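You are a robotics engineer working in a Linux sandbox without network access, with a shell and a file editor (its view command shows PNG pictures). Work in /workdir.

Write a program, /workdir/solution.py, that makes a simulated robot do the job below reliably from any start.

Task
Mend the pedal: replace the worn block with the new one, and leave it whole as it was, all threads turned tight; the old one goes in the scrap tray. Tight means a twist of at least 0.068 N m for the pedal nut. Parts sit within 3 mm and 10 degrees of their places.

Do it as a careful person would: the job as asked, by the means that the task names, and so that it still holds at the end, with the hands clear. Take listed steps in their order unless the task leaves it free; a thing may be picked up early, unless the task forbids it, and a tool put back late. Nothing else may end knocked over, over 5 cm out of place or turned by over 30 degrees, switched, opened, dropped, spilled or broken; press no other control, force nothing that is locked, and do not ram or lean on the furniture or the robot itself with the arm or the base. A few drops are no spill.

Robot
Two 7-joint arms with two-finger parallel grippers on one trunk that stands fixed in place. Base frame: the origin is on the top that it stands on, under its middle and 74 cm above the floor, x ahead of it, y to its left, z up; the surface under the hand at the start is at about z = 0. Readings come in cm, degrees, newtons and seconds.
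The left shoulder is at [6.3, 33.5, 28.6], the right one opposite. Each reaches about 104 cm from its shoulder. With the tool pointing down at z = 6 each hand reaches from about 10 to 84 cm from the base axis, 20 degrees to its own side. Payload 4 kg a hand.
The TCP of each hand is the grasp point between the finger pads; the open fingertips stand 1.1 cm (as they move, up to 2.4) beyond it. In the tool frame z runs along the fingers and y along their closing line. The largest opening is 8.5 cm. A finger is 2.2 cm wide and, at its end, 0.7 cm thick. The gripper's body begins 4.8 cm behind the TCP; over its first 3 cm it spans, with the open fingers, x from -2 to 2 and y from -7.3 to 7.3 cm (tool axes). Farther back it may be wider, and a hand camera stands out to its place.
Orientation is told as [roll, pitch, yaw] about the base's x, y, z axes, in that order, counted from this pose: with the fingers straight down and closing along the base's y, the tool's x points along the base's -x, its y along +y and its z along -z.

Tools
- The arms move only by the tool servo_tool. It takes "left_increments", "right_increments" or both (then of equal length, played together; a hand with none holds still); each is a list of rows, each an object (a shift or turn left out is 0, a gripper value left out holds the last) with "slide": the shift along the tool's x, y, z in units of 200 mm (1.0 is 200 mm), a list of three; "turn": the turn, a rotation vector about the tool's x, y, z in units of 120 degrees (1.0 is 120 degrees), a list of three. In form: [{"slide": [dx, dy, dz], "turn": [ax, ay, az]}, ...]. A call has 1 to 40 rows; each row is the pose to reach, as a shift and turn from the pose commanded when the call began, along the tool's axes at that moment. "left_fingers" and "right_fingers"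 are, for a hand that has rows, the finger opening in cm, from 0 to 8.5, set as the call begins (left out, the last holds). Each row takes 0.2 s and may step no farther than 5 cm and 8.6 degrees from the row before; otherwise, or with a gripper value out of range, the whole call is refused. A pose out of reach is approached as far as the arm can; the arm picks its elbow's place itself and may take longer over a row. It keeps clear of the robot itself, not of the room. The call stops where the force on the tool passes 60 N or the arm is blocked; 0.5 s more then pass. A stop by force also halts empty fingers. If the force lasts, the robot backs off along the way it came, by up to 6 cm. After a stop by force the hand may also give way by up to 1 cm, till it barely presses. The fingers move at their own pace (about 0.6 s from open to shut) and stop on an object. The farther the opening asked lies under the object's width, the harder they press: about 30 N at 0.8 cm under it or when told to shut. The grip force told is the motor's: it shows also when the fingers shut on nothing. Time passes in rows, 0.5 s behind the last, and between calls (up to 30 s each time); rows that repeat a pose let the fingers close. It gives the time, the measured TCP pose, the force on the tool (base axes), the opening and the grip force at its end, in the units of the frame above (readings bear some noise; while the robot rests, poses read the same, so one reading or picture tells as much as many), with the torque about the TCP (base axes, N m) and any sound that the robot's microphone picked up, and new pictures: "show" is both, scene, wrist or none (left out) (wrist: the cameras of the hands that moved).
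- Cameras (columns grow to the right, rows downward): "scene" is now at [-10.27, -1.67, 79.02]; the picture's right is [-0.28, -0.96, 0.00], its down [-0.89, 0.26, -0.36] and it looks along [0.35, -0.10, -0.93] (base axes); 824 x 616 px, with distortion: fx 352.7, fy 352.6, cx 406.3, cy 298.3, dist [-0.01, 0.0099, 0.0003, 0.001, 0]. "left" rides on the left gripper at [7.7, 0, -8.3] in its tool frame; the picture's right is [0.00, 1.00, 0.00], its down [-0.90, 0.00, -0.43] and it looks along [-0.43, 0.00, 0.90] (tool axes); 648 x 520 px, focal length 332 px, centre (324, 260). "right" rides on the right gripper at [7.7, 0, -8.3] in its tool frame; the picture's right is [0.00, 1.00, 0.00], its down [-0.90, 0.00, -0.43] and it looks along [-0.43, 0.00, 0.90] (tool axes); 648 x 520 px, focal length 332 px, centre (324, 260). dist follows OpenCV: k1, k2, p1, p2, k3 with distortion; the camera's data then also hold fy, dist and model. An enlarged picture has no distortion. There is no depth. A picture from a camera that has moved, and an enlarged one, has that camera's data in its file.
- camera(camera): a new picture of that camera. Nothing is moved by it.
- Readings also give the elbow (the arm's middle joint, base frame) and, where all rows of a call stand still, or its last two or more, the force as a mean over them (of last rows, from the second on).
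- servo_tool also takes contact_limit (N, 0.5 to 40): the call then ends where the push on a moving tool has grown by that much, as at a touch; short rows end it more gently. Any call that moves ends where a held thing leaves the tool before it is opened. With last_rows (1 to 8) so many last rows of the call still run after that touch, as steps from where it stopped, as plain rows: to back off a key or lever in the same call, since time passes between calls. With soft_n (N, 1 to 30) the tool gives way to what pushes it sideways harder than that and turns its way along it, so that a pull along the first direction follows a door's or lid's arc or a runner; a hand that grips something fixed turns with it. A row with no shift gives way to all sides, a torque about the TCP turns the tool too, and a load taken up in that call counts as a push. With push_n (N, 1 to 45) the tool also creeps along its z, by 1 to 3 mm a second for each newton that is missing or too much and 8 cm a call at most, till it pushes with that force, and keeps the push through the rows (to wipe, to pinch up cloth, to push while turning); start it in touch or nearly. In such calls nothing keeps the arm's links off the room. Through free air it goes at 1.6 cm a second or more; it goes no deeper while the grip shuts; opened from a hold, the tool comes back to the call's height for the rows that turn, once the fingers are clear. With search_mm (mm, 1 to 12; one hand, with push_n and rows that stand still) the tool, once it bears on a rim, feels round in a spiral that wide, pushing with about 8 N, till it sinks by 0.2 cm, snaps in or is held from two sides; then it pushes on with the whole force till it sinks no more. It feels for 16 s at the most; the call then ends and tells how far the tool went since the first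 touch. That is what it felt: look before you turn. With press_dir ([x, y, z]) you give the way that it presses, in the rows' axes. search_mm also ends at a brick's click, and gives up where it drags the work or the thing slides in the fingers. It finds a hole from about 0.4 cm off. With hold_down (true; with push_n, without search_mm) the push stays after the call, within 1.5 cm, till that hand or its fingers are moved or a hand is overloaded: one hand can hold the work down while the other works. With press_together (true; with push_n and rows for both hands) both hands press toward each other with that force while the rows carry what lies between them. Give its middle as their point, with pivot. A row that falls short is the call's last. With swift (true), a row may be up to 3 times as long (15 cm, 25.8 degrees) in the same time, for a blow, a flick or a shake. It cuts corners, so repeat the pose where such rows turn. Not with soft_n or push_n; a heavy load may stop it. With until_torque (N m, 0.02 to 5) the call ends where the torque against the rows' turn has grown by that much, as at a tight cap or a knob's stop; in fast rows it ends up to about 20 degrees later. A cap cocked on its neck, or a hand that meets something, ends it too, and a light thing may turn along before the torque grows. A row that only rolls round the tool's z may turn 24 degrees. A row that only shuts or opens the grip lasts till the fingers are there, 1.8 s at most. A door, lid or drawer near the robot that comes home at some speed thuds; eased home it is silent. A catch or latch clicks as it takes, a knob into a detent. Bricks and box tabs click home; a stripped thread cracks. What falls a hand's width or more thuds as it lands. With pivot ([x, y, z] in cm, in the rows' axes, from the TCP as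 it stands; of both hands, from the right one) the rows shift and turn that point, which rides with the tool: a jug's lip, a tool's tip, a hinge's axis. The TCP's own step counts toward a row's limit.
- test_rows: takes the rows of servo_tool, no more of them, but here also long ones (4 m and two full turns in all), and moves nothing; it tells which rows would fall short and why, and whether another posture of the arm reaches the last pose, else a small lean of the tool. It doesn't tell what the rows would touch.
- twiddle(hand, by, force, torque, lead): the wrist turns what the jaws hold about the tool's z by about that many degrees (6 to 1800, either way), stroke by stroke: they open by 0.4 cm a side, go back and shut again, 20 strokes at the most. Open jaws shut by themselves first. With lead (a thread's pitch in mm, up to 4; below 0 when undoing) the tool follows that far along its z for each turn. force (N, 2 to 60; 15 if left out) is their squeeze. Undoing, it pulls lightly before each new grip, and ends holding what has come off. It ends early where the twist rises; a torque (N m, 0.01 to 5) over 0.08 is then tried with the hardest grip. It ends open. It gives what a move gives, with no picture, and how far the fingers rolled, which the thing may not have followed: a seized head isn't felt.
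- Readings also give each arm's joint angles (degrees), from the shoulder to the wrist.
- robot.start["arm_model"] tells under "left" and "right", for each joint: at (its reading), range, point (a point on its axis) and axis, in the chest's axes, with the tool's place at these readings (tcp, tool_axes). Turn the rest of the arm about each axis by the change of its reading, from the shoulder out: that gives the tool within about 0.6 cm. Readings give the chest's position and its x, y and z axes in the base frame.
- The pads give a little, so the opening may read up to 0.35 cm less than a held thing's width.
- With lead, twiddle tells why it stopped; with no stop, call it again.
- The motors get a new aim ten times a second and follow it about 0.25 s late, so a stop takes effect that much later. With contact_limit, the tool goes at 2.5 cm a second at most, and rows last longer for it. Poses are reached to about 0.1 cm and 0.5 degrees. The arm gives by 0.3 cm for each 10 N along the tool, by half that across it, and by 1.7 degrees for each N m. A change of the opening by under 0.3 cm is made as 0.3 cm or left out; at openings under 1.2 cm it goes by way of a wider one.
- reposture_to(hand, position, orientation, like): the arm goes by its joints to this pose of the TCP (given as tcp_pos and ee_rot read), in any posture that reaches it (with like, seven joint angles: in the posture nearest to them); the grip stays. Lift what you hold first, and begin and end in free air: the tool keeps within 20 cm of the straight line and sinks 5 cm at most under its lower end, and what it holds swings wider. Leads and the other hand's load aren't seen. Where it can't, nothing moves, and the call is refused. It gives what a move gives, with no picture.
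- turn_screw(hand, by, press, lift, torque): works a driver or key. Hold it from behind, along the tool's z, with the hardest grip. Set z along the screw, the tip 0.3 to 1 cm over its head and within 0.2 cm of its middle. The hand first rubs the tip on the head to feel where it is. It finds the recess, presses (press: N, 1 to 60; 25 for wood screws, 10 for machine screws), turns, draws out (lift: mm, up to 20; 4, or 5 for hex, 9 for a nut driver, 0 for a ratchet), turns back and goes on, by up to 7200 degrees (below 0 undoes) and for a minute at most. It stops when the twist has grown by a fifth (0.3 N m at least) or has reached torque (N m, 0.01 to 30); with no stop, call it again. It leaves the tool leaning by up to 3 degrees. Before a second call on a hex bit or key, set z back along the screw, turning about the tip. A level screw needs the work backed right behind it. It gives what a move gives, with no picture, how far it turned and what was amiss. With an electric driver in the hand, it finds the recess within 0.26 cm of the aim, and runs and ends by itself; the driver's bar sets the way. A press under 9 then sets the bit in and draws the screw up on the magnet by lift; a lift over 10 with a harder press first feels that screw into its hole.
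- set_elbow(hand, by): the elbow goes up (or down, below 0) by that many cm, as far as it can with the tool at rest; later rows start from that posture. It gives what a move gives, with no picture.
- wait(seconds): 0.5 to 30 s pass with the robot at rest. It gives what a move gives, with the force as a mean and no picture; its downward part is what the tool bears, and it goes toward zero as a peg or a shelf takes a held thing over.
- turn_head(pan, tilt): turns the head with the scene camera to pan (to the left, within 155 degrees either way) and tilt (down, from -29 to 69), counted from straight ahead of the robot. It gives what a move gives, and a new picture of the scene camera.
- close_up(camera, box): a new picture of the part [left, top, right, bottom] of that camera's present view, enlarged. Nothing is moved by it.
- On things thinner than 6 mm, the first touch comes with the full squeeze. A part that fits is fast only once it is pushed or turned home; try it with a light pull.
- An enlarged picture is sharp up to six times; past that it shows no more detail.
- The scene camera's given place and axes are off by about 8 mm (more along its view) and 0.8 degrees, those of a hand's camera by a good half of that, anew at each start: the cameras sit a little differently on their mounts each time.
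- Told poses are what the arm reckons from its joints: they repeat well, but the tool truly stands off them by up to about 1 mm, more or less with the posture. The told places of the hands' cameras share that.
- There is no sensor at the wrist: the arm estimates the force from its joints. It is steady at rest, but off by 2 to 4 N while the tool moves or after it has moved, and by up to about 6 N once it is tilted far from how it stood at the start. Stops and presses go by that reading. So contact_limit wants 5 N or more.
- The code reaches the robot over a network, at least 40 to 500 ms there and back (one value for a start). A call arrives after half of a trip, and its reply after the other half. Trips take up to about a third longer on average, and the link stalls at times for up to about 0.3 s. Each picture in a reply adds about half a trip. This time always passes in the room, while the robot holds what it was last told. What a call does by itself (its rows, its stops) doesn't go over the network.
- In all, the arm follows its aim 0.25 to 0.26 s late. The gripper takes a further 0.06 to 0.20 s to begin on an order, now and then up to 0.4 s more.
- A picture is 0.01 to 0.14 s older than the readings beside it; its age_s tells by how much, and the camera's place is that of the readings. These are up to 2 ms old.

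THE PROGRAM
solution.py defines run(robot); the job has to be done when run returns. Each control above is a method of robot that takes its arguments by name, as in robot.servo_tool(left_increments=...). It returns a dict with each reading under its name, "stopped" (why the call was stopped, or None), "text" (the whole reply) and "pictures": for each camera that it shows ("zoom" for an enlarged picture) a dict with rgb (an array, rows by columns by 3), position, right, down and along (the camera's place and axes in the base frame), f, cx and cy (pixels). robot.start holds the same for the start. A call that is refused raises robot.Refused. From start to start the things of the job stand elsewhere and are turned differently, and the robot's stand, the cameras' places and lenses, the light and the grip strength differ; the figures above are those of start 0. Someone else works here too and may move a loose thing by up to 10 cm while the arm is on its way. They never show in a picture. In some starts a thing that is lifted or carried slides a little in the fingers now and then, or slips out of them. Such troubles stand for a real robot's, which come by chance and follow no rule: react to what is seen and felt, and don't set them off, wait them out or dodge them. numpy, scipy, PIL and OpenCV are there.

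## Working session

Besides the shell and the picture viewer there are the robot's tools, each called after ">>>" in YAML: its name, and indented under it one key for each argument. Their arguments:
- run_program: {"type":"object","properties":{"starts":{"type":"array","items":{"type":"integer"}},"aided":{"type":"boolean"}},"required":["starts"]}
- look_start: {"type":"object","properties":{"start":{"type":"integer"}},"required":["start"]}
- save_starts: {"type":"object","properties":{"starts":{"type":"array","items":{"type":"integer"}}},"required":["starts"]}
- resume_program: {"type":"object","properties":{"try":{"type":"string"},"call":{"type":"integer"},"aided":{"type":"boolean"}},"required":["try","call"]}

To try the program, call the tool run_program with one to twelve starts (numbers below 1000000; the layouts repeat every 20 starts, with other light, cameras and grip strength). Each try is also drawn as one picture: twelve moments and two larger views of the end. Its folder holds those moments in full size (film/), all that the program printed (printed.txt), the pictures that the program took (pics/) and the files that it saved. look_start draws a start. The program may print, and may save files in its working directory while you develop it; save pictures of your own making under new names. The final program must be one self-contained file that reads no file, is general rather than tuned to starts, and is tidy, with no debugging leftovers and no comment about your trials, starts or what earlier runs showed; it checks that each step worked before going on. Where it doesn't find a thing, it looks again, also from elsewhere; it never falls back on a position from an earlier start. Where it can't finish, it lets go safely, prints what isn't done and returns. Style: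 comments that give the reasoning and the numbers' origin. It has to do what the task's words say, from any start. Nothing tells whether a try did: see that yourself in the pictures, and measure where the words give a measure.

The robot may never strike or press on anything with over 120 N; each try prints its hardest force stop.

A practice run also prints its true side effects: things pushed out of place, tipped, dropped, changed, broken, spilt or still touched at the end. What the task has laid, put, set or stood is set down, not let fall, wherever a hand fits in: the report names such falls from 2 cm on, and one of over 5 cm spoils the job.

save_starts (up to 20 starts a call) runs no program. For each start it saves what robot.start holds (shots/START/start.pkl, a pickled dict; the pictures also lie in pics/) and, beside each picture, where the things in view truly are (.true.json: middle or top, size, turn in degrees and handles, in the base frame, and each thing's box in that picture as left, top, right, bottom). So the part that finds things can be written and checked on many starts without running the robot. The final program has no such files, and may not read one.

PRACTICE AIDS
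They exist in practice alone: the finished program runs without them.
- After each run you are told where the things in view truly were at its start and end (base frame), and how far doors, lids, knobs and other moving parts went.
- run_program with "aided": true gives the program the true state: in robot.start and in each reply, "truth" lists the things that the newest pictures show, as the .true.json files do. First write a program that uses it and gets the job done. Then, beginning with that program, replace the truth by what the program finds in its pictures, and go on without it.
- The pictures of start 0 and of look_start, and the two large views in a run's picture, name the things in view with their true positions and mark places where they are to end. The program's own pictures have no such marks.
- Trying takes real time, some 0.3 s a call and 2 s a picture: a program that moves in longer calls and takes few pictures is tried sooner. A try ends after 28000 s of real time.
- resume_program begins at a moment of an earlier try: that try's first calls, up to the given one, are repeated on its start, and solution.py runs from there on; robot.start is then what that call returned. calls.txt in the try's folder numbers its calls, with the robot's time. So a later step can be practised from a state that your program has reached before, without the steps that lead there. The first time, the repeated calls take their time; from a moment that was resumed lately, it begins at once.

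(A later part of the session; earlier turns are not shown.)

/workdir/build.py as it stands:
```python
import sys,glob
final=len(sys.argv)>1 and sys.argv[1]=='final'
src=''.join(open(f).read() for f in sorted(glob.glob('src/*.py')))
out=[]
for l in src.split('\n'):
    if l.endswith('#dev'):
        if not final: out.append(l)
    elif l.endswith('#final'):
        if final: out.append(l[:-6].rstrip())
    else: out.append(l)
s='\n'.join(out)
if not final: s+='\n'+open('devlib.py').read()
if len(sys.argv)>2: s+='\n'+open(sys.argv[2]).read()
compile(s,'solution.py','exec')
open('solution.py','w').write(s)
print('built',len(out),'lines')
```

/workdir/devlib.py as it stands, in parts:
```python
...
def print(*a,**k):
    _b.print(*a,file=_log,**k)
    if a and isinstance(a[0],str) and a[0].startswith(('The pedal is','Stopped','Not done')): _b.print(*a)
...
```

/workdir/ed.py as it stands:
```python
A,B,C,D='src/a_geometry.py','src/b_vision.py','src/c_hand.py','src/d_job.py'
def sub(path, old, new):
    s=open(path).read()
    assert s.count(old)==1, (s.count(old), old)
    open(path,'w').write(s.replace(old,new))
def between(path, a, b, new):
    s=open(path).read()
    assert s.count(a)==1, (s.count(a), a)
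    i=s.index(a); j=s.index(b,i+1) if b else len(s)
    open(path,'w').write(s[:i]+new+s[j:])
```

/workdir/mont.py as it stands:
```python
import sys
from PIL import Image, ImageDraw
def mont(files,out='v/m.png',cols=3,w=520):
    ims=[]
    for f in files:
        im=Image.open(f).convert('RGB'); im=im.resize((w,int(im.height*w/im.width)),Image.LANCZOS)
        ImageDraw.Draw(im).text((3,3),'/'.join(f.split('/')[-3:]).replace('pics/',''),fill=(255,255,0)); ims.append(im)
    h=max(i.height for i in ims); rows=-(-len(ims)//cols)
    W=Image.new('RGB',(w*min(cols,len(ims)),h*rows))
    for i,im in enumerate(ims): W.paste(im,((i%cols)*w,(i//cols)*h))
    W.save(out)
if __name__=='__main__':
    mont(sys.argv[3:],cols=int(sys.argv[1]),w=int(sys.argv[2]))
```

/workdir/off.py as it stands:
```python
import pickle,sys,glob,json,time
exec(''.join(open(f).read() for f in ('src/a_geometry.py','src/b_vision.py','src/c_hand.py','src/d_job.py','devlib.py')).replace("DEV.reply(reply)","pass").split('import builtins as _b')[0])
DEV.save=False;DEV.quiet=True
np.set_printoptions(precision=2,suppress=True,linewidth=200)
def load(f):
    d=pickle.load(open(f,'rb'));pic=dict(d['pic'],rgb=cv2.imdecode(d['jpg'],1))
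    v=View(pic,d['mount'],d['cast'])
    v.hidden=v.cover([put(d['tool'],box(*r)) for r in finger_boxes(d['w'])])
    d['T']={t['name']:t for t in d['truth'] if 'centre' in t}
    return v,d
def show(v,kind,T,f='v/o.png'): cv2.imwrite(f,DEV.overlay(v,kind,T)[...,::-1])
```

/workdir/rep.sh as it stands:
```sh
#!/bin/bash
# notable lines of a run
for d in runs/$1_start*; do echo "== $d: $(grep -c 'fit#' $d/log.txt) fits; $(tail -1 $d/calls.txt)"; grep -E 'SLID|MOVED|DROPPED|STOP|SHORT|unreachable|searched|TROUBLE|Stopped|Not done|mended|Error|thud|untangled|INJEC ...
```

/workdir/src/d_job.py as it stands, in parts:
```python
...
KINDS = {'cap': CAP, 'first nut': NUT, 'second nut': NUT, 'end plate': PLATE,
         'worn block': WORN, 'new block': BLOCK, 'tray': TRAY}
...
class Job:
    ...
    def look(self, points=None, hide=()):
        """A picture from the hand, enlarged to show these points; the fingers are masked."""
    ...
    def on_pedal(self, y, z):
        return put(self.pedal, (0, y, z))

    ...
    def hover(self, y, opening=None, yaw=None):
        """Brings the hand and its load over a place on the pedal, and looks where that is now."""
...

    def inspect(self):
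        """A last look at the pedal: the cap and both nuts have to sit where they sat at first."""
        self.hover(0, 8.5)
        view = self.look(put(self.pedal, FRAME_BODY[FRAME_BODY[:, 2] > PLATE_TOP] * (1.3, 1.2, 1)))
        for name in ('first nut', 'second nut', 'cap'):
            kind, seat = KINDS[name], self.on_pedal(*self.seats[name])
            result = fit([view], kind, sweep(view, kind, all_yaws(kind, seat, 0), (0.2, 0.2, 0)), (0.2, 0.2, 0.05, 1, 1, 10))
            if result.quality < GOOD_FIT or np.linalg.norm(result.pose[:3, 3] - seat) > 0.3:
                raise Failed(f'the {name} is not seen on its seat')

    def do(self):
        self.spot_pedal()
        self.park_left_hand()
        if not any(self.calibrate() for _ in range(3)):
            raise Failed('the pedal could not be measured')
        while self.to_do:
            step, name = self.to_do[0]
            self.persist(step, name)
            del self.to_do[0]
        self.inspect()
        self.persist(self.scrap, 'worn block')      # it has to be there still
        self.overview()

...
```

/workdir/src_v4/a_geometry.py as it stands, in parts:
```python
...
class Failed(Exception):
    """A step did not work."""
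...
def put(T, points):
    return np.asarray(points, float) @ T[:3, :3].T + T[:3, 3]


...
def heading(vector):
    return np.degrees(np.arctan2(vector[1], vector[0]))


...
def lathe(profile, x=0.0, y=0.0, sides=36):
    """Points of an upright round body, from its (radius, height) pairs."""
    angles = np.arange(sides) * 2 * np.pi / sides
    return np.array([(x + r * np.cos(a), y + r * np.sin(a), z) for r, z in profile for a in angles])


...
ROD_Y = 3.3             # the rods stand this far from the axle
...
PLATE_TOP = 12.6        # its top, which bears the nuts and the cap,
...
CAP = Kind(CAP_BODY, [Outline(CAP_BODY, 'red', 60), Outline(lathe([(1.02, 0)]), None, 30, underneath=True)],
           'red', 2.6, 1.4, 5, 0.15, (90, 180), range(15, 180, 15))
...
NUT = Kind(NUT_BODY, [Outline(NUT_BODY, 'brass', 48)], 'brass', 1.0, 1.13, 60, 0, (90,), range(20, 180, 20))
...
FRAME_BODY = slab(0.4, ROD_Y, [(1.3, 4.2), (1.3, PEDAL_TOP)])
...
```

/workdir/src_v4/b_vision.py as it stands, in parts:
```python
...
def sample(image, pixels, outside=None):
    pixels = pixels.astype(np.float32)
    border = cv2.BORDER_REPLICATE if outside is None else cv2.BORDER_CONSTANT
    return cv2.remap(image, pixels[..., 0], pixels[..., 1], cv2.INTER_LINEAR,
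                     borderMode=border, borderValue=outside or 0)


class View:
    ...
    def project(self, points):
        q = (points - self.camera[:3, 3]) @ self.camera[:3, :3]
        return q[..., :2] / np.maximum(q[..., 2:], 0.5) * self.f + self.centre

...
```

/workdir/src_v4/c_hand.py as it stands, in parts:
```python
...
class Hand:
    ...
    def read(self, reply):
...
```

```bash
cd /workdir && for s in 0 1 4 9; do grep 'fit#' runs/032_start$s/log.txt | tail -3; done; python3 mont.py 3 520 $(for s in 0 1 4; do ls runs/032_start$s/f*_NUT.jpg | tail -1; done) $(for s in 0 1 4; do ls runs/032_start$s/f*_NUT.jpg | tail -2 | head -1; done); ./rep.sh 032 200 20
```

```text
      fit#94 PEDAL q 0.99 seen 0.82 at [23.54  8.04  0.93] yaw -0.1 tilt 0.0
      fit#95 NUT q 0.90 seen 1.00 at [23.54  4.77 13.53] yaw 28.3 tilt 0.2
      fit#96 NUT q 0.50 seen 1.00 at [23.51 11.35 13.52] yaw 20.2 tilt 0.1
      fit#95 PEDAL q 1.00 seen 0.82 at [23.75 12.95  0.93] yaw -0.1 tilt 0.0
      fit#96 NUT q 0.65 seen 1.00 at [23.72  9.63 13.52] yaw 42.1 tilt 0.2
      fit#97 NUT q 0.46 seen 1.00 at [23.73 16.25 13.52] yaw 19.3 tilt 0.2
      fit#98 TRAY q 0.99 seen 1.00 at [22.97 -8.51  1.04] yaw -0.1 tilt 0.7
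      fit#99 WORN q 1.00 seen 1.00 at [22.96 -8.38  1.5 ] yaw -0.6 tilt 0.3
      fit#100 WORN q 0.40 seen 1.00 at [22.95 -3.71  2.59] yaw -28.6 tilt 90.6
      fit#110 TRAY q 0.99 seen 1.00 at [27.85 -8.5   0.95] yaw -0.1 tilt 1.2
      fit#111 WORN q 0.92 seen 1.00 at [27.92 -8.32  1.43] yaw 0.3 tilt 0.1
      fit#112 WORN q 0.44 seen 1.00 at [27.91 -3.73  2.49] yaw 129.9 tilt 88.4
== runs/032_start0: 96 fits; 438 916.9 s servo_tool
   STOPPED AGAIN 21.42 after 22.08
   STOPPED AGAIN 17.52 after 21.42
   STOPPED AGAIN 14.59 after 17.52
   STOPPED AGAIN 13.70 after 14.59
   TROUBLE inspect <- do <- run <run_path>.Failed: the second nut is not seen on its seat
Stopped: the second nut is not seen on its seat.
Not done: the last check.
== runs/032_start1: 97 fits; 446 967.4 s servo_tool
   SLID new block [ 0.25 -0.04  4.32] t0 -> [0.24 0.02 4.37] t7 at 491.0 (held 3.9 s)
[ 506.5] searched new block: over home 0.37: p [23.58  9.96 14.12] yaw -89.5 tilt -6.8 w 2.33 F [-0.6 -0.7 -0.3] el [19.3, -12.01, 62.6]  rubber block [23.6, 16.3, 9.4] y-90 t0 | new block [23.6, 9.7,
   TROUBLE inspect <- do <- run <run_path>.Failed: the second nut is not seen on its seat
Stopped: the second nut is not seen on its seat.
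Not done: the last check.
== runs/032_start14: 99 fits; 447 1001.8 s servo_tool
[ 499.1] searched new block: over home 0.38: p [23.55  9.61 14.07] yaw -89.5 tilt 0.2 w 2.31 F [-0.8  0.2  2.1] el [19.9, -15.21, 64.11]  rubber block [23.5, 16.2, 9.4] y-90 t0 | new block [23.5, 9.6,
   TROUBLE inspect <- do <- run <run_path>.Failed: the second nut is not seen on its seat
Stopped: the second nut is not seen on its seat.
Not done: the last check.
== runs/032_start2: 93 fits; 438 867.4 s servo_tool
   STOPPED AGAIN 15.26 after 21.28
[ 443.7] searched new block: over home 1.30: p [28.36 -0.22 14.95] yaw -88.9 tilt 0.2 w 2.28 F [ 0.8 -0.2  2.6] el [23.11, -23.9, 66.01]  rubber block [28.4, 6.3, 9.4] y-90 t0 | new block [28.5, -0.3,
   TROUBLE inspect <- do <- run <run_path>.Failed: the second nut is not seen on its seat
Stopped: the second nut is not seen on its seat.
Not done: the last check.
== runs/032_start3: 96 fits; 429 817.3 s servo_tool
[ 425.6] searched new block: over home 0.67: p [23.61  4.66 14.37] yaw -89.4 tilt -0.2 w 2.28 F [-1.6 -0.4  3.7] el [20.6, -19.09, 65.51]  rubber block [23.6, 11.2, 9.4] y-90 t0 | new block [23.6, 4.6
   FALSE STOP at 4.68, on to 5.77
   TROUBLE inspect <- do <- run <run_path>.Failed: the second nut is not seen on its seat
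Stopped: the second nut is not seen on its seat.
Not done: the last check.
== runs/032_start4: 100 fits; 439 871.2 s camera
The pedal is mended.
== runs/032_start5: 96 fits; 443 884.0 s servo_tool
   STOPPED AGAIN 21.38 after 22.00
[ 470.0] searched new block: over home 0.55: p [28.47  4.75 14.25] yaw -90.3 tilt -0.3 w 2.41 F [-1.3  0.6  2. ] el [21.4, -18.61, 65.0]  rubber block [28.5, 11.3, 9.4] y-90 t0 | new block [28.5, 4.8,
   TROUBLE inspect <- do <- run <run_path>.Failed: the second nut is not seen on its seat
Stopped: the second nut is not seen on its seat.
Not done: the last check.
== runs/032_start9: 112 fits; 472 1024.7 s camera
   SLID second nut [ 0.03 -0.08  2.02] t0 -> [ 0.13 -0.13  1.91] t7 at 772.2 (held 7.0 s)
The pedal is mended.
```

View /workdir/v/m.png

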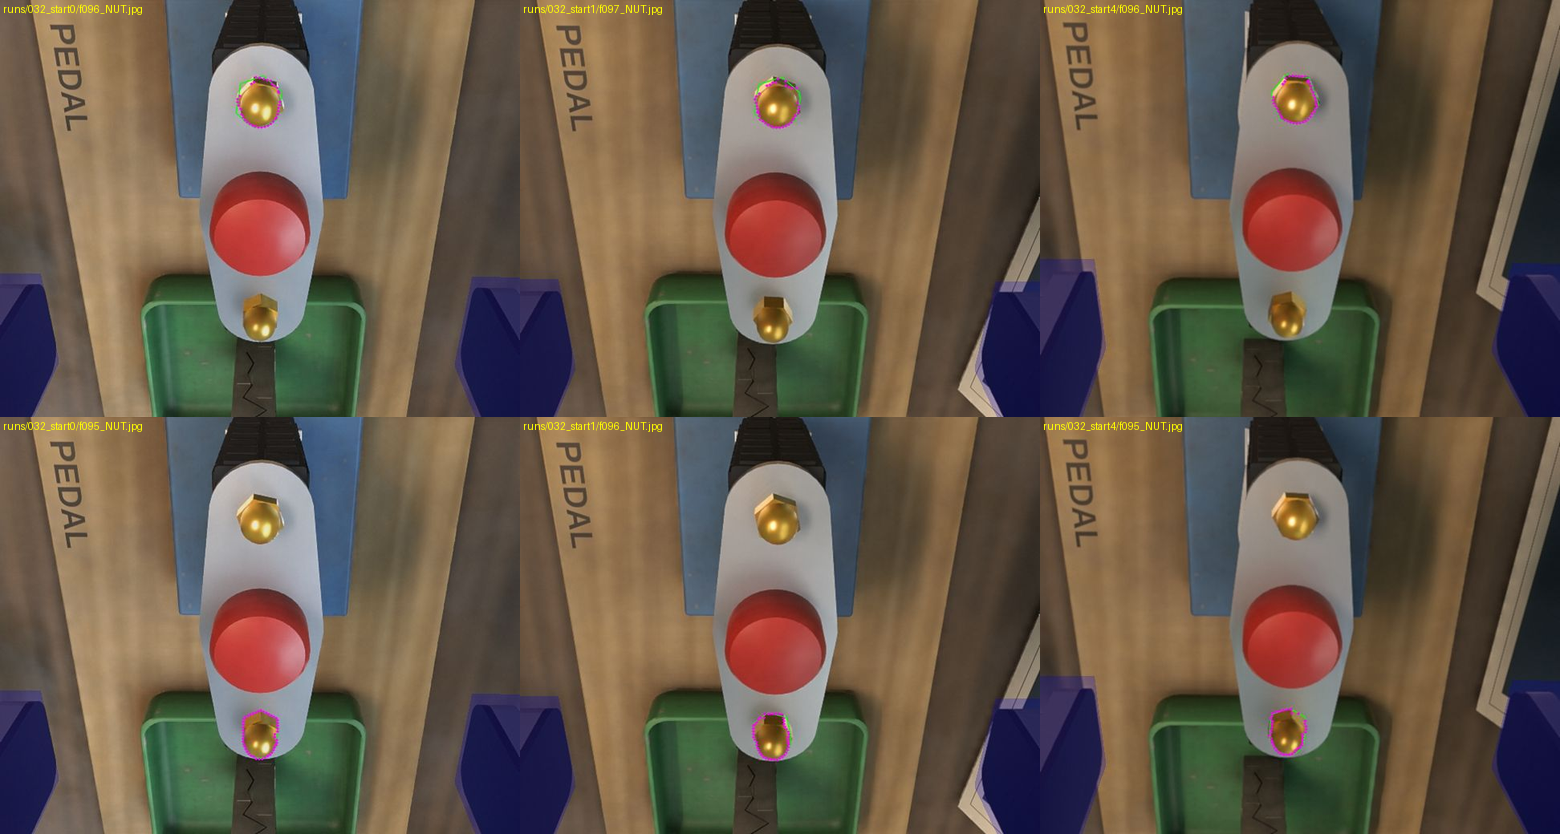

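```bash
cd /workdir && ls runs/032_start0/ | head -150 | tr '\n' ' '; python3 mont.py 4 480 $(ls runs/032_start0/f*_BLOCK.jpg | head -8) $(ls runs/032_start0/f*CAPPED*.jpg runs/032_start0/f*kind*.jpg | tail -4); ls pics v | head -60
```

```text
bare1.png bare2.png bare3.png bare4.png bare5.png calls.txt f001_CAPPED_PEDAL.jpg f002_CAPPED_PEDAL.jpg f003_CAPPED_PEDAL.jpg f004_CAPPED_PEDAL.jpg f005_CAPPED_PEDAL.jpg f006_CAPPED_PEDAL.jpg f007_CAPPED_PEDAL.jpg f008_CAPPED_PEDAL.jpg f009_CAPPED_PEDAL.jpg f010_CAPPED_PEDAL.jpg f011_kind.jpg f012_CAPPED_PEDAL.jpg f013_kind.jpg f014_CAPPED_PEDAL.jpg f015_kind.jpg f016_CAPPED_PEDAL.jpg f017_kind.jpg f018_CAPPED_PEDAL.jpg f019_kind.jpg f020_BOARD.jpg f021_LEAFLET.jpg f022_TRAY.jpg f023_BLOCK.jpg f024_BLOCK.jpg f025_PEDAL.jpg f026_CAP.jpg f027_CAP.jpg f028_CAP.jpg f029_CAP.jpg f030_TRAY.jpg f031_BLOCK.jpg f032_BLOCK.jpg f033_PEDAL.jpg f034_NUT.jpg f035_NUT.jpg f036_NUT.jpg f037_TRAY.jpg f038_BLOCK.jpg f039_BLOCK.jpg f040_PEDAL.jpg f041_NUT.jpg f042_NUT.jpg f043_NUT.jpg f044_TRAY.jpg f045_BLOCK.jpg f046_BLOCK.jpg f047_PEDAL.jpg f048_PLATE.jpg f049_PLATE.jpg f050_TRAY.jpg f051_BLOCK.jpg f052_BLOCK.jpg f053_PEDAL.jpg f054_TRAY.jpg f055_WORN.jpg f056_WORN.jpg f057_WORN.jpg f058_WORN.jpg f059_BLOCK.jpg f060_BLOCK.jpg f061_BLOCK.jpg f062_BLOCK.jpg f063_BLOCK.jpg f064_PEDAL.jpg f065_BLOCK.jpg f066_PLATE.jpg f067_PLATE.jpg f068_PLATE.jpg f069_PEDAL.jpg f070_PLATE.jpg f071_NUT.jpg f072_NUT.jpg f073_NUT.jpg f074_NUT.jpg f075_NUT.jpg f076_PEDAL.jpg f077_NUT.jpg f078_NUT.jpg f079_NUT.jpg f080_NUT.jpg f081_NUT.jpg f082_NUT.jpg f083_PEDAL.jpg f084_NUT.jpg f085_CAP.jpg f086_CAP.jpg f087_CAP.jpg f088_CAP.jpg f089_CAP.jpg f090_CAP.jpg f091_CAP.jpg f092_PEDAL.jpg f093_CAP.jpg f094_PEDAL.jpg f095_NUT.jpg f096_NUT.jpg film film.png k001_f006.pkl k002_f010.pkl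 k003_f012.pkl k004_f014.pkl k005_f016.pkl k006_f018.pkl k007_f020.pkl k008_f022.pkl k009_f022.pkl k010_f023.pkl k011_f025.pkl k012_f026.pkl k013_f027.pkl k014_f030.pkl k015_f030.pkl k016_f031.pkl k017_f033.pkl k018_f034.pkl k019_f035.pkl k020_f037.pkl k021_f037.pkl k022_f038.pkl k023_f040.pkl k024_f041.pkl k025_f042.pkl k026_f044.pkl k027_f044.pkl k028_f045.pkl k029_f047.pkl k030_f048.pkl k031_f049.pkl k032_f050.pkl k033_f050.pkl k034_f051.pkl k035_f053.pkl k036_f054.pkl k037_f055.pkl k038_f056.pkl k039_f059.pkl k040_f061.pkl k041_f063.pkl k042_f064.pkl k043_f065.pkl k044_f066.pkl k045_f067.pkl k046_f068.pkl pics:

v:
b0.png
b1.png
b2.png
b3.png
b4.png
b5.png
b6.png
b7.png
cal2.png
cal4.png
cal6.png
cal7.png
m.png
m1.png
m2.png
m3.png
o.png
```

View /workdir/v/m.png

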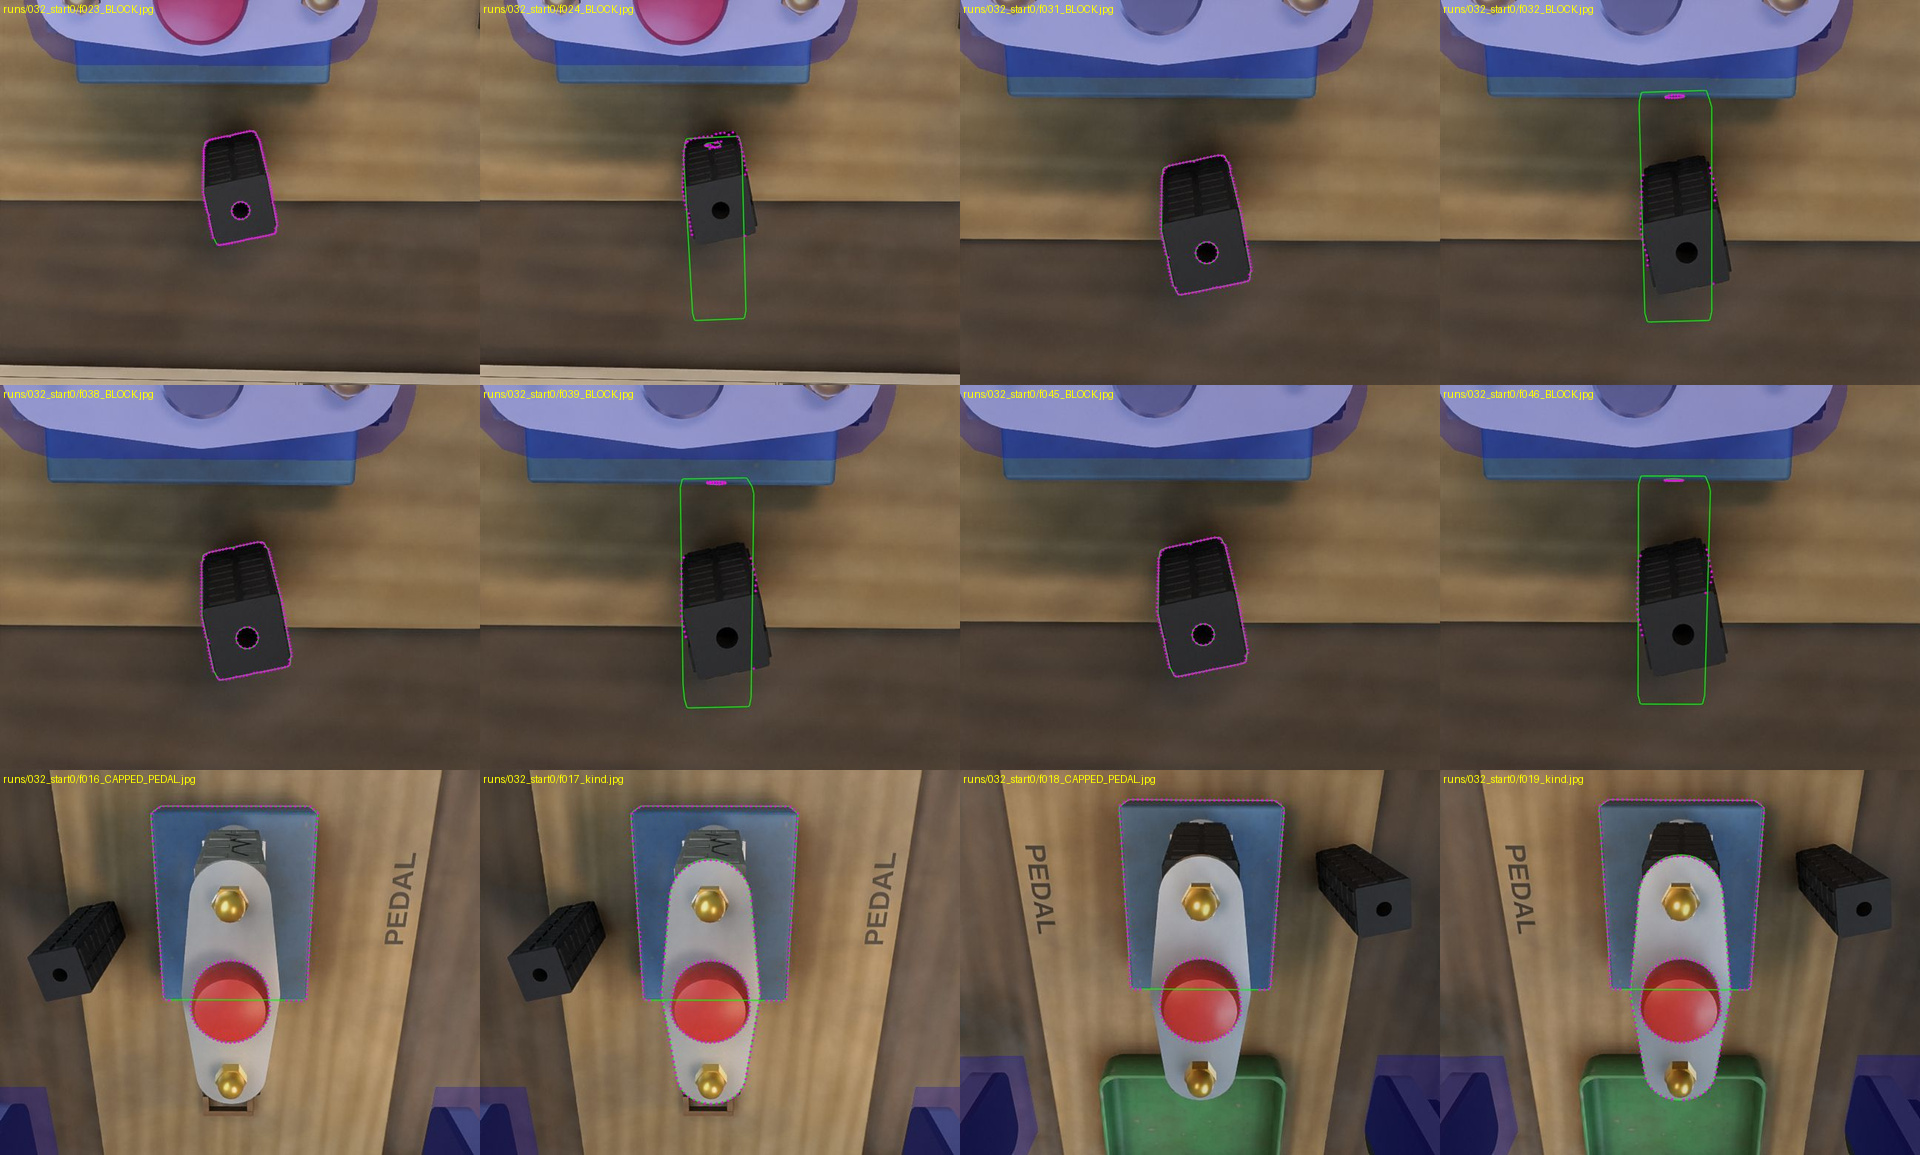

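View /workdir/runs/032_start0/film.png

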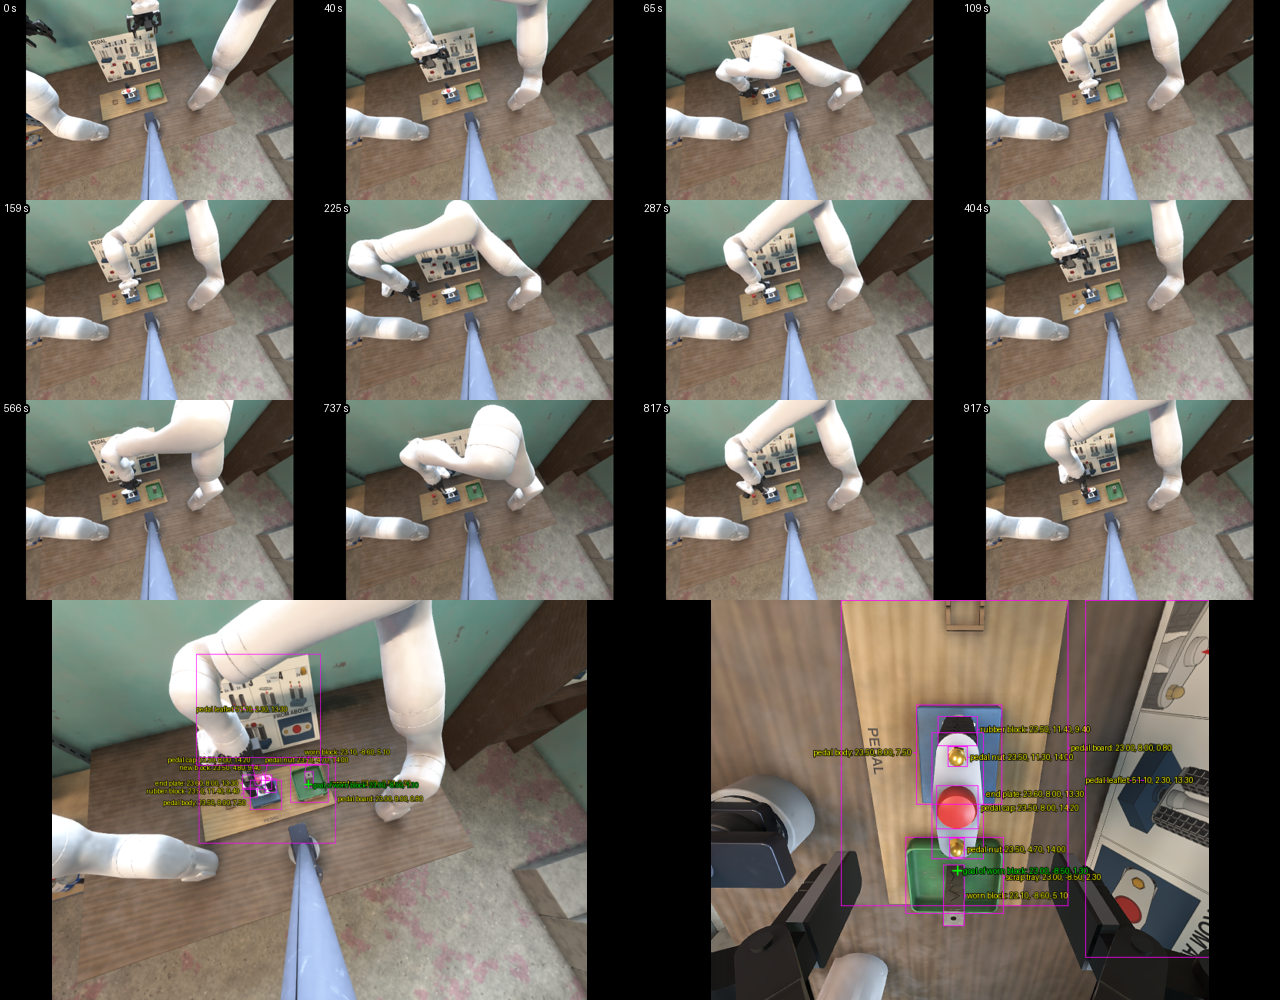

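```bash
cd /workdir && cat > /tmp/t.py <<'E'
exec(open('off.py').read())
ims=[]
for s in (0,9,14,4):
    for f in sorted(glob.glob('runs/032_start%d/k*.pkl'%s)):
        d=pickle.load(open(f,'rb'))
        if d['held']=='new block':
            im=cv2.imdecode(d['jpg'],1); t=[t for t in d['truth'] if t['name']=='new block']
            print(s,f,t[0]['yaw'] if t else None, heading(d['tool'][:3,0]))
            ims.append((255*(im/255.)**0.5).astype(np.uint8)[...,::-1]);break
cv2.imwrite('v/o.png',np.hstack(ims)[:,:,:])
E
python3 /tmp/t.py; ls runs/001_start*/ runs/002_start*/ | head -40
```

```text
0 runs/032_start0/k041_f063.pkl -78.0 11.900000000000007
9 runs/032_start9/k041_f062.pkl -92.0 87.90000000000002
14 runs/032_start14/k045_f066.pkl 67.0 66.9
4 runs/032_start4/k041_f063.pkl 140.0 50.00000000000001
runs/002_start1/:
picsls: cannot access 'runs/001_start*/': No such file or directory
```

View /workdir/v/o.png

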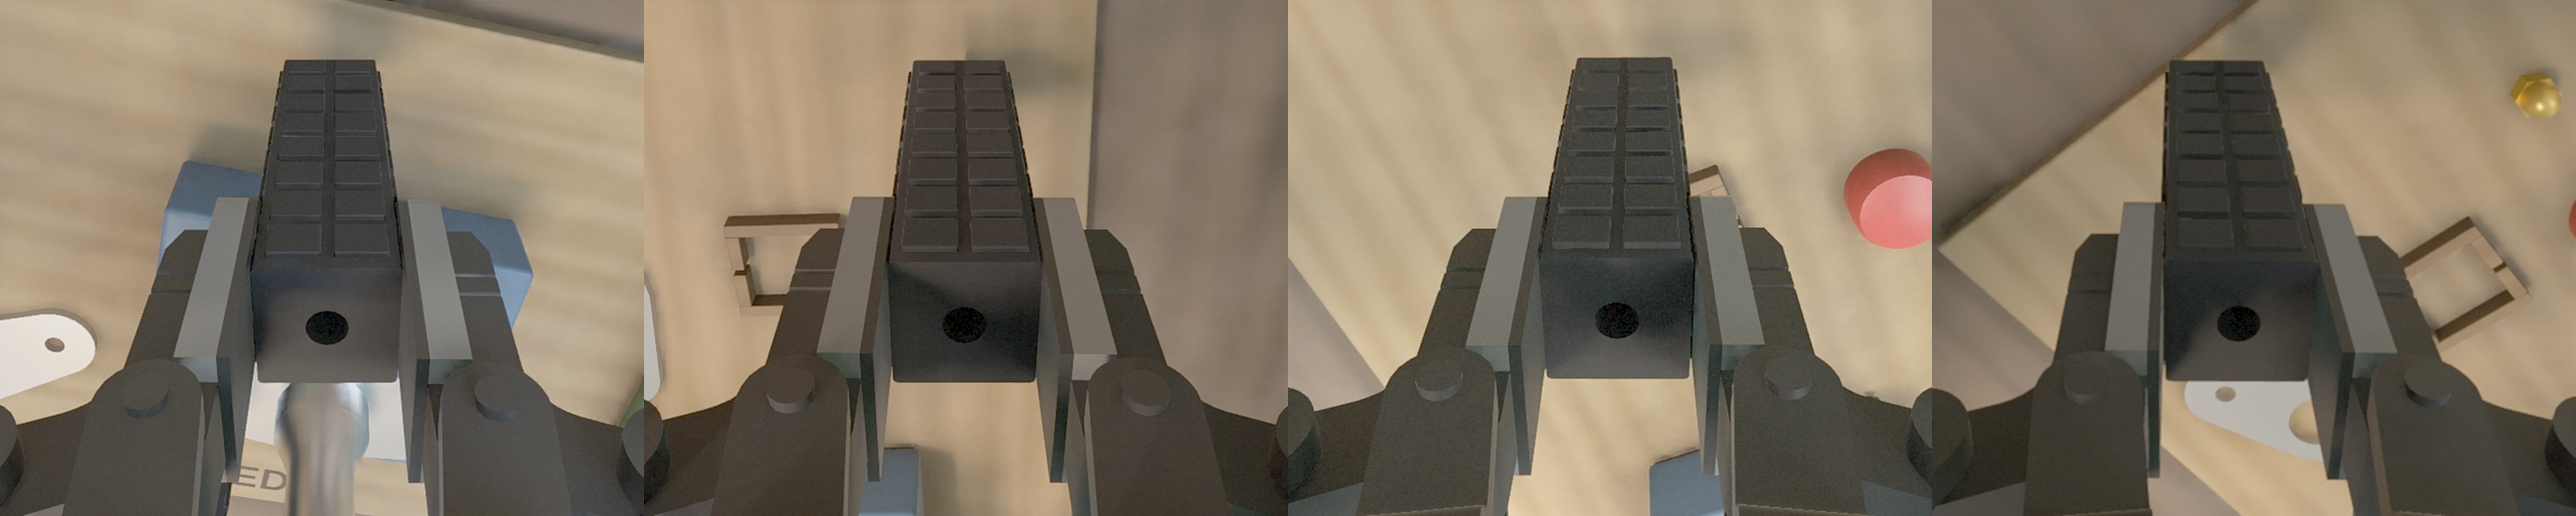

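View /workdir/start0/pics/000_right.png

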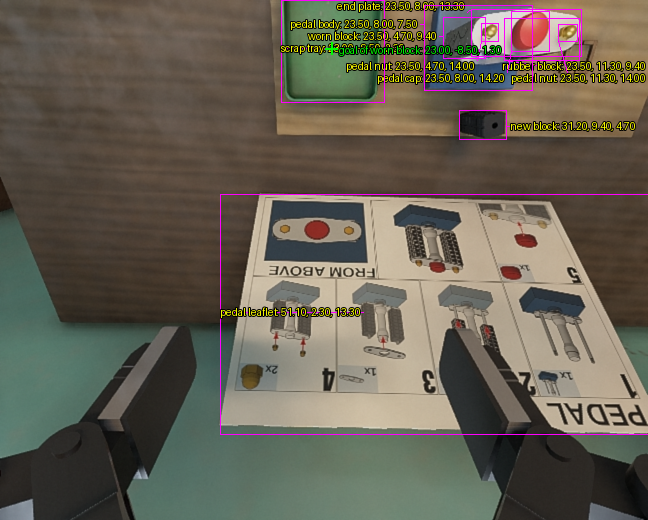

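```bash
cd /workdir && cat > /tmp/t.py <<'E'
exec(open('off.py').read())
for s in (0,1,2,3,4,5,9,14):
    fs=sorted(glob.glob('runs/032_start%d/k*.pkl'%s))
    n=[int(f.split('/f')[-1][:3]) for f in sorted(glob.glob('runs/032_start%d/f*_NUT.jpg'%s))][-2]
    f=[f for f in fs if int(f[-7:-4])==n][-1]
    v,d=load(f);out=[]
    for kind,y in ((NUT,-ROD_Y),(NUT,ROD_Y),(CAP,0),(NUT,2.2),(CAP,ROD_Y)):
        inner=lathe([(r*kind.width,0.8*kind.height) for r in (0.1,0.2,0.3)])+put(d['pedal'],(0,y,PLATE_TOP))
        out.append(sample(v.colours[kind.colour],v.project(inner)[None]).mean())
    print(s,np.round(out,2))
E
python3 /tmp/t.py
```

```text
0 [0.79 0.73 1.   0.   0.  ]
1 [0.95 0.9  1.   0.   0.  ]
2 [0.87 0.88 1.   0.   0.  ]
3 [0.97 0.87 1.   0.   0.  ]
4 [0.97 0.87 1.   0.   0.  ]
5 [0.9  0.87 1.   0.   0.  ]
9 [0.96 0.9  1.   0.   0.  ]
14 [0.79 0.76 1.   0.   0.  ]
```

```bash
cd /workdir && python3 - <<'E'
from ed import *
between(D,'    def inspect(self):','    def do(self):','''    def inspect(self):
        """A last look at the pedal: brass and red have to show where the nuts and the cap belong."""
        self.hover(0, 8.5)
        view = self.look(put(self.pedal, FRAME_BODY[FRAME_BODY[:, 2] > PLATE_TOP] * (1.3, 1.2, 1)))
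        for name in ('first nut', 'second nut', 'cap'):
            kind = KINDS[name]
            crown = lathe([(share * kind.width, 0.8 * kind.height) for share in (0.1, 0.2, 0.3)])
            pixels = view.project(crown + self.on_pedal(*self.seats[name]))
            if sample(view.colours[kind.colour], pixels[None]).mean() < 0.3:
                raise Failed(f'the {name} is not seen on its seat')

''')
E
(echo "SEED=0; STRIP=['cap']; TRIALS=['first nut']*5"; cat drop.py) > /tmp/x.py && python3 build.py dev /tmp/x.py
```

```text
built 1606 lines
```

>>> run_program:
  starts: [8,11,13]
  aided: true

```text
start 8: the program ran to its end; ended at 449 s after 236 calls; force stops 0; side effects: none; picture: runs/033_start8/film.png
truly, at the start (base frame, cm): rubber block middle [33.5, 6.3, 9.4], turned -90.0 degrees; new block middle [38.7, 19.0, 4.7], turned 76.0 degrees; end plate middle [33.5, 3.0, 13.3], turned -90.0 degrees; pedal nut middle [33.5, 6.3, 14.0], turned -90.0 degrees; pedal nut middle [33.5, -0.3, 14.0], turned -90.0 degrees; pedal cap middle [33.5, 3.0, 14.2], turned -90.0 degrees; worn block middle [33.5, -0.3, 9.4], turned -90.0 degrees; ped scrap top [33.0, -13.5, 1.3], turned -90.0 degrees; scrap tray middle [33.0, -13.5, 2.3], turned -90.0 degrees; pedal body middle [33.5, 3.0, 7.5], turned -90.0 degrees; pedal leaflet middle [56.0, 8.9, 13.3], turned -94.0 degrees; pedal board middle [33.0, 3.0, 0.8], turned -90.0 degrees
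truly, at the end (base frame, cm): rubber block middle [33.5, 6.3, 9.4], turned -90.0 degrees; new block middle [38.7, 19.0, 4.7], turned 76.0 degrees; end plate middle [33.5, 3.0, 13.3], turned -90.0 degrees; pedal nut middle [33.5, 6.3, 14.0], turned -90.0 degrees; pedal nut middle [33.0, 1.1, 14.0], turned 121.0 degrees; pedal cap middle [28.1, 23.0, 1.6], turned -90.0 degrees; worn block middle [33.5, -0.3, 9.4], turned -90.0 degrees; ped scrap top [33.0, -13.5, 1.3], turned -90.0 degrees; pedal leaflet middle [56.0, 8.9, 13.3], turned -94.0 degrees; pedal body middle [33.5, 3.0, 7.5], turned -90.0 degrees; pedal board middle [33.0, 3.0, 0.8], turned -90.0 degrees; scrap tray middle [33.0, -13.5, 2.3], turned -90.0 degrees
Stopped there is no room to grasp the first nut

start 11: the program ran to its end; ended at 217 s after 105 calls; force stops 0; side effects: none; picture: runs/033_start11/film.png
truly, at the start (base frame, cm): rubber block middle [23.5, 11.3, 9.4], turned -90.0 degrees; new block middle [31.2, 17.9, 4.7], turned 37.0 degrees; end plate middle [23.5, 8.0, 13.3], turned -90.0 degrees; pedal nut middle [23.5, 11.3, 14.0], turned -90.0 degrees; pedal nut middle [23.5, 4.7, 14.0], turned -90.0 degrees; pedal cap middle [23.5, 8.0, 14.2], turned -90.0 degrees; worn block middle [23.5, 4.7, 9.4], turned -90.0 degrees; ped scrap top [23.0, -8.5, 1.3], turned -90.0 degrees; pedal leaflet middle [51.1, 3.3, 13.3], turned -86.0 degrees; scrap tray middle [23.0, -8.5, 2.3], turned -90.0 degrees; pedal body middle [23.5, 8.0, 7.5], turned -90.0 degrees; pedal board middle [23.0, 8.0, 0.8], turned -90.0 degrees
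truly, at the end (base frame, cm): rubber block middle [23.5, 11.3, 9.4], turned -90.0 degrees; new block middle [31.2, 17.9, 4.7], turned 37.0 degrees; end plate middle [23.5, 8.0, 13.3], turned -90.0 degrees; pedal nut middle [23.5, 11.3, 14.0], turned -90.0 degrees; pedal nut middle [23.6, 6.4, 14.0], turned -158.0 degrees; pedal cap middle [23.0, 27.1, 1.6], turned -120.0 degrees; worn block middle [23.5, 4.7, 9.4], turned -90.0 degrees; ped scrap top [23.0, -8.5, 1.3], turned -90.0 degrees; pedal body middle [23.5, 8.0, 7.5], turned -90.0 degrees; pedal leaflet middle [51.1, 3.3, 13.3], turned -86.0 degrees; pedal board middle [23.0, 8.0, 0.8], turned -90.0 degrees; scrap tray middle [23.0, -8.5, 2.3], turned -90.0 degrees
Stopped there is no room to grasp the first nut

start 13: the program ran to its end; ended at 547 s after 328 calls; force stops 0; side effects: none; picture: runs/033_start13/film.png
truly, at the start (base frame, cm): rubber block middle [28.5, 11.3, 9.4], turned -90.0 degrees; new block middle [36.4, 25.0, 4.7], turned -55.0 degrees; end plate middle [28.5, 8.0, 13.3], turned -90.0 degrees; pedal nut middle [28.5, 11.3, 14.0], turned -90.0 degrees; pedal nut middle [28.5, 4.7, 14.0], turned -90.0 degrees; pedal cap middle [28.5, 8.0, 14.2], turned -90.0 degrees; worn block middle [28.5, 4.7, 9.4], turned -90.0 degrees; ped scrap top [28.0, -8.5, 1.3], turned -90.0 degrees; pedal leaflet middle [51.1, 2.9, 13.3], turned -92.0 degrees; scrap tray middle [28.0, -8.5, 2.3], turned -90.0 degrees; pedal body middle [28.5, 8.0, 7.5], turned -90.0 degrees; pedal board middle [28.0, 8.0, 0.8], turned -90.0 degrees
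truly, at the end (base frame, cm): rubber block middle [28.5, 11.3, 9.4], turned -90.0 degrees; new block middle [36.4, 25.0, 4.7], turned -55.0 degrees; end plate middle [28.5, 8.0, 13.3], turned -90.0 degrees; pedal nut middle [28.5, 11.3, 14.0], turned -90.0 degrees; pedal nut middle [33.0, -19.0, 0.6], turned -150.0 degrees; pedal cap middle [24.0, 28.0, 1.6], turned -90.0 degrees; worn block middle [28.5, 4.7, 9.4], turned -90.0 degrees; ped scrap top [27.5, -8.6, 1.3], turned -92.0 degrees; pedal leaflet middle [51.1, 2.9, 13.3], turned -92.0 degrees; pedal body middle [28.5, 8.0, 7.5], turned -90.0 degrees; pedal board middle [28.0, 8.0, 0.8], turned -90.0 degrees; scrap tray middle [27.5, -8.6, 2.3], turned -92.0 degrees
The pedal is fine
```

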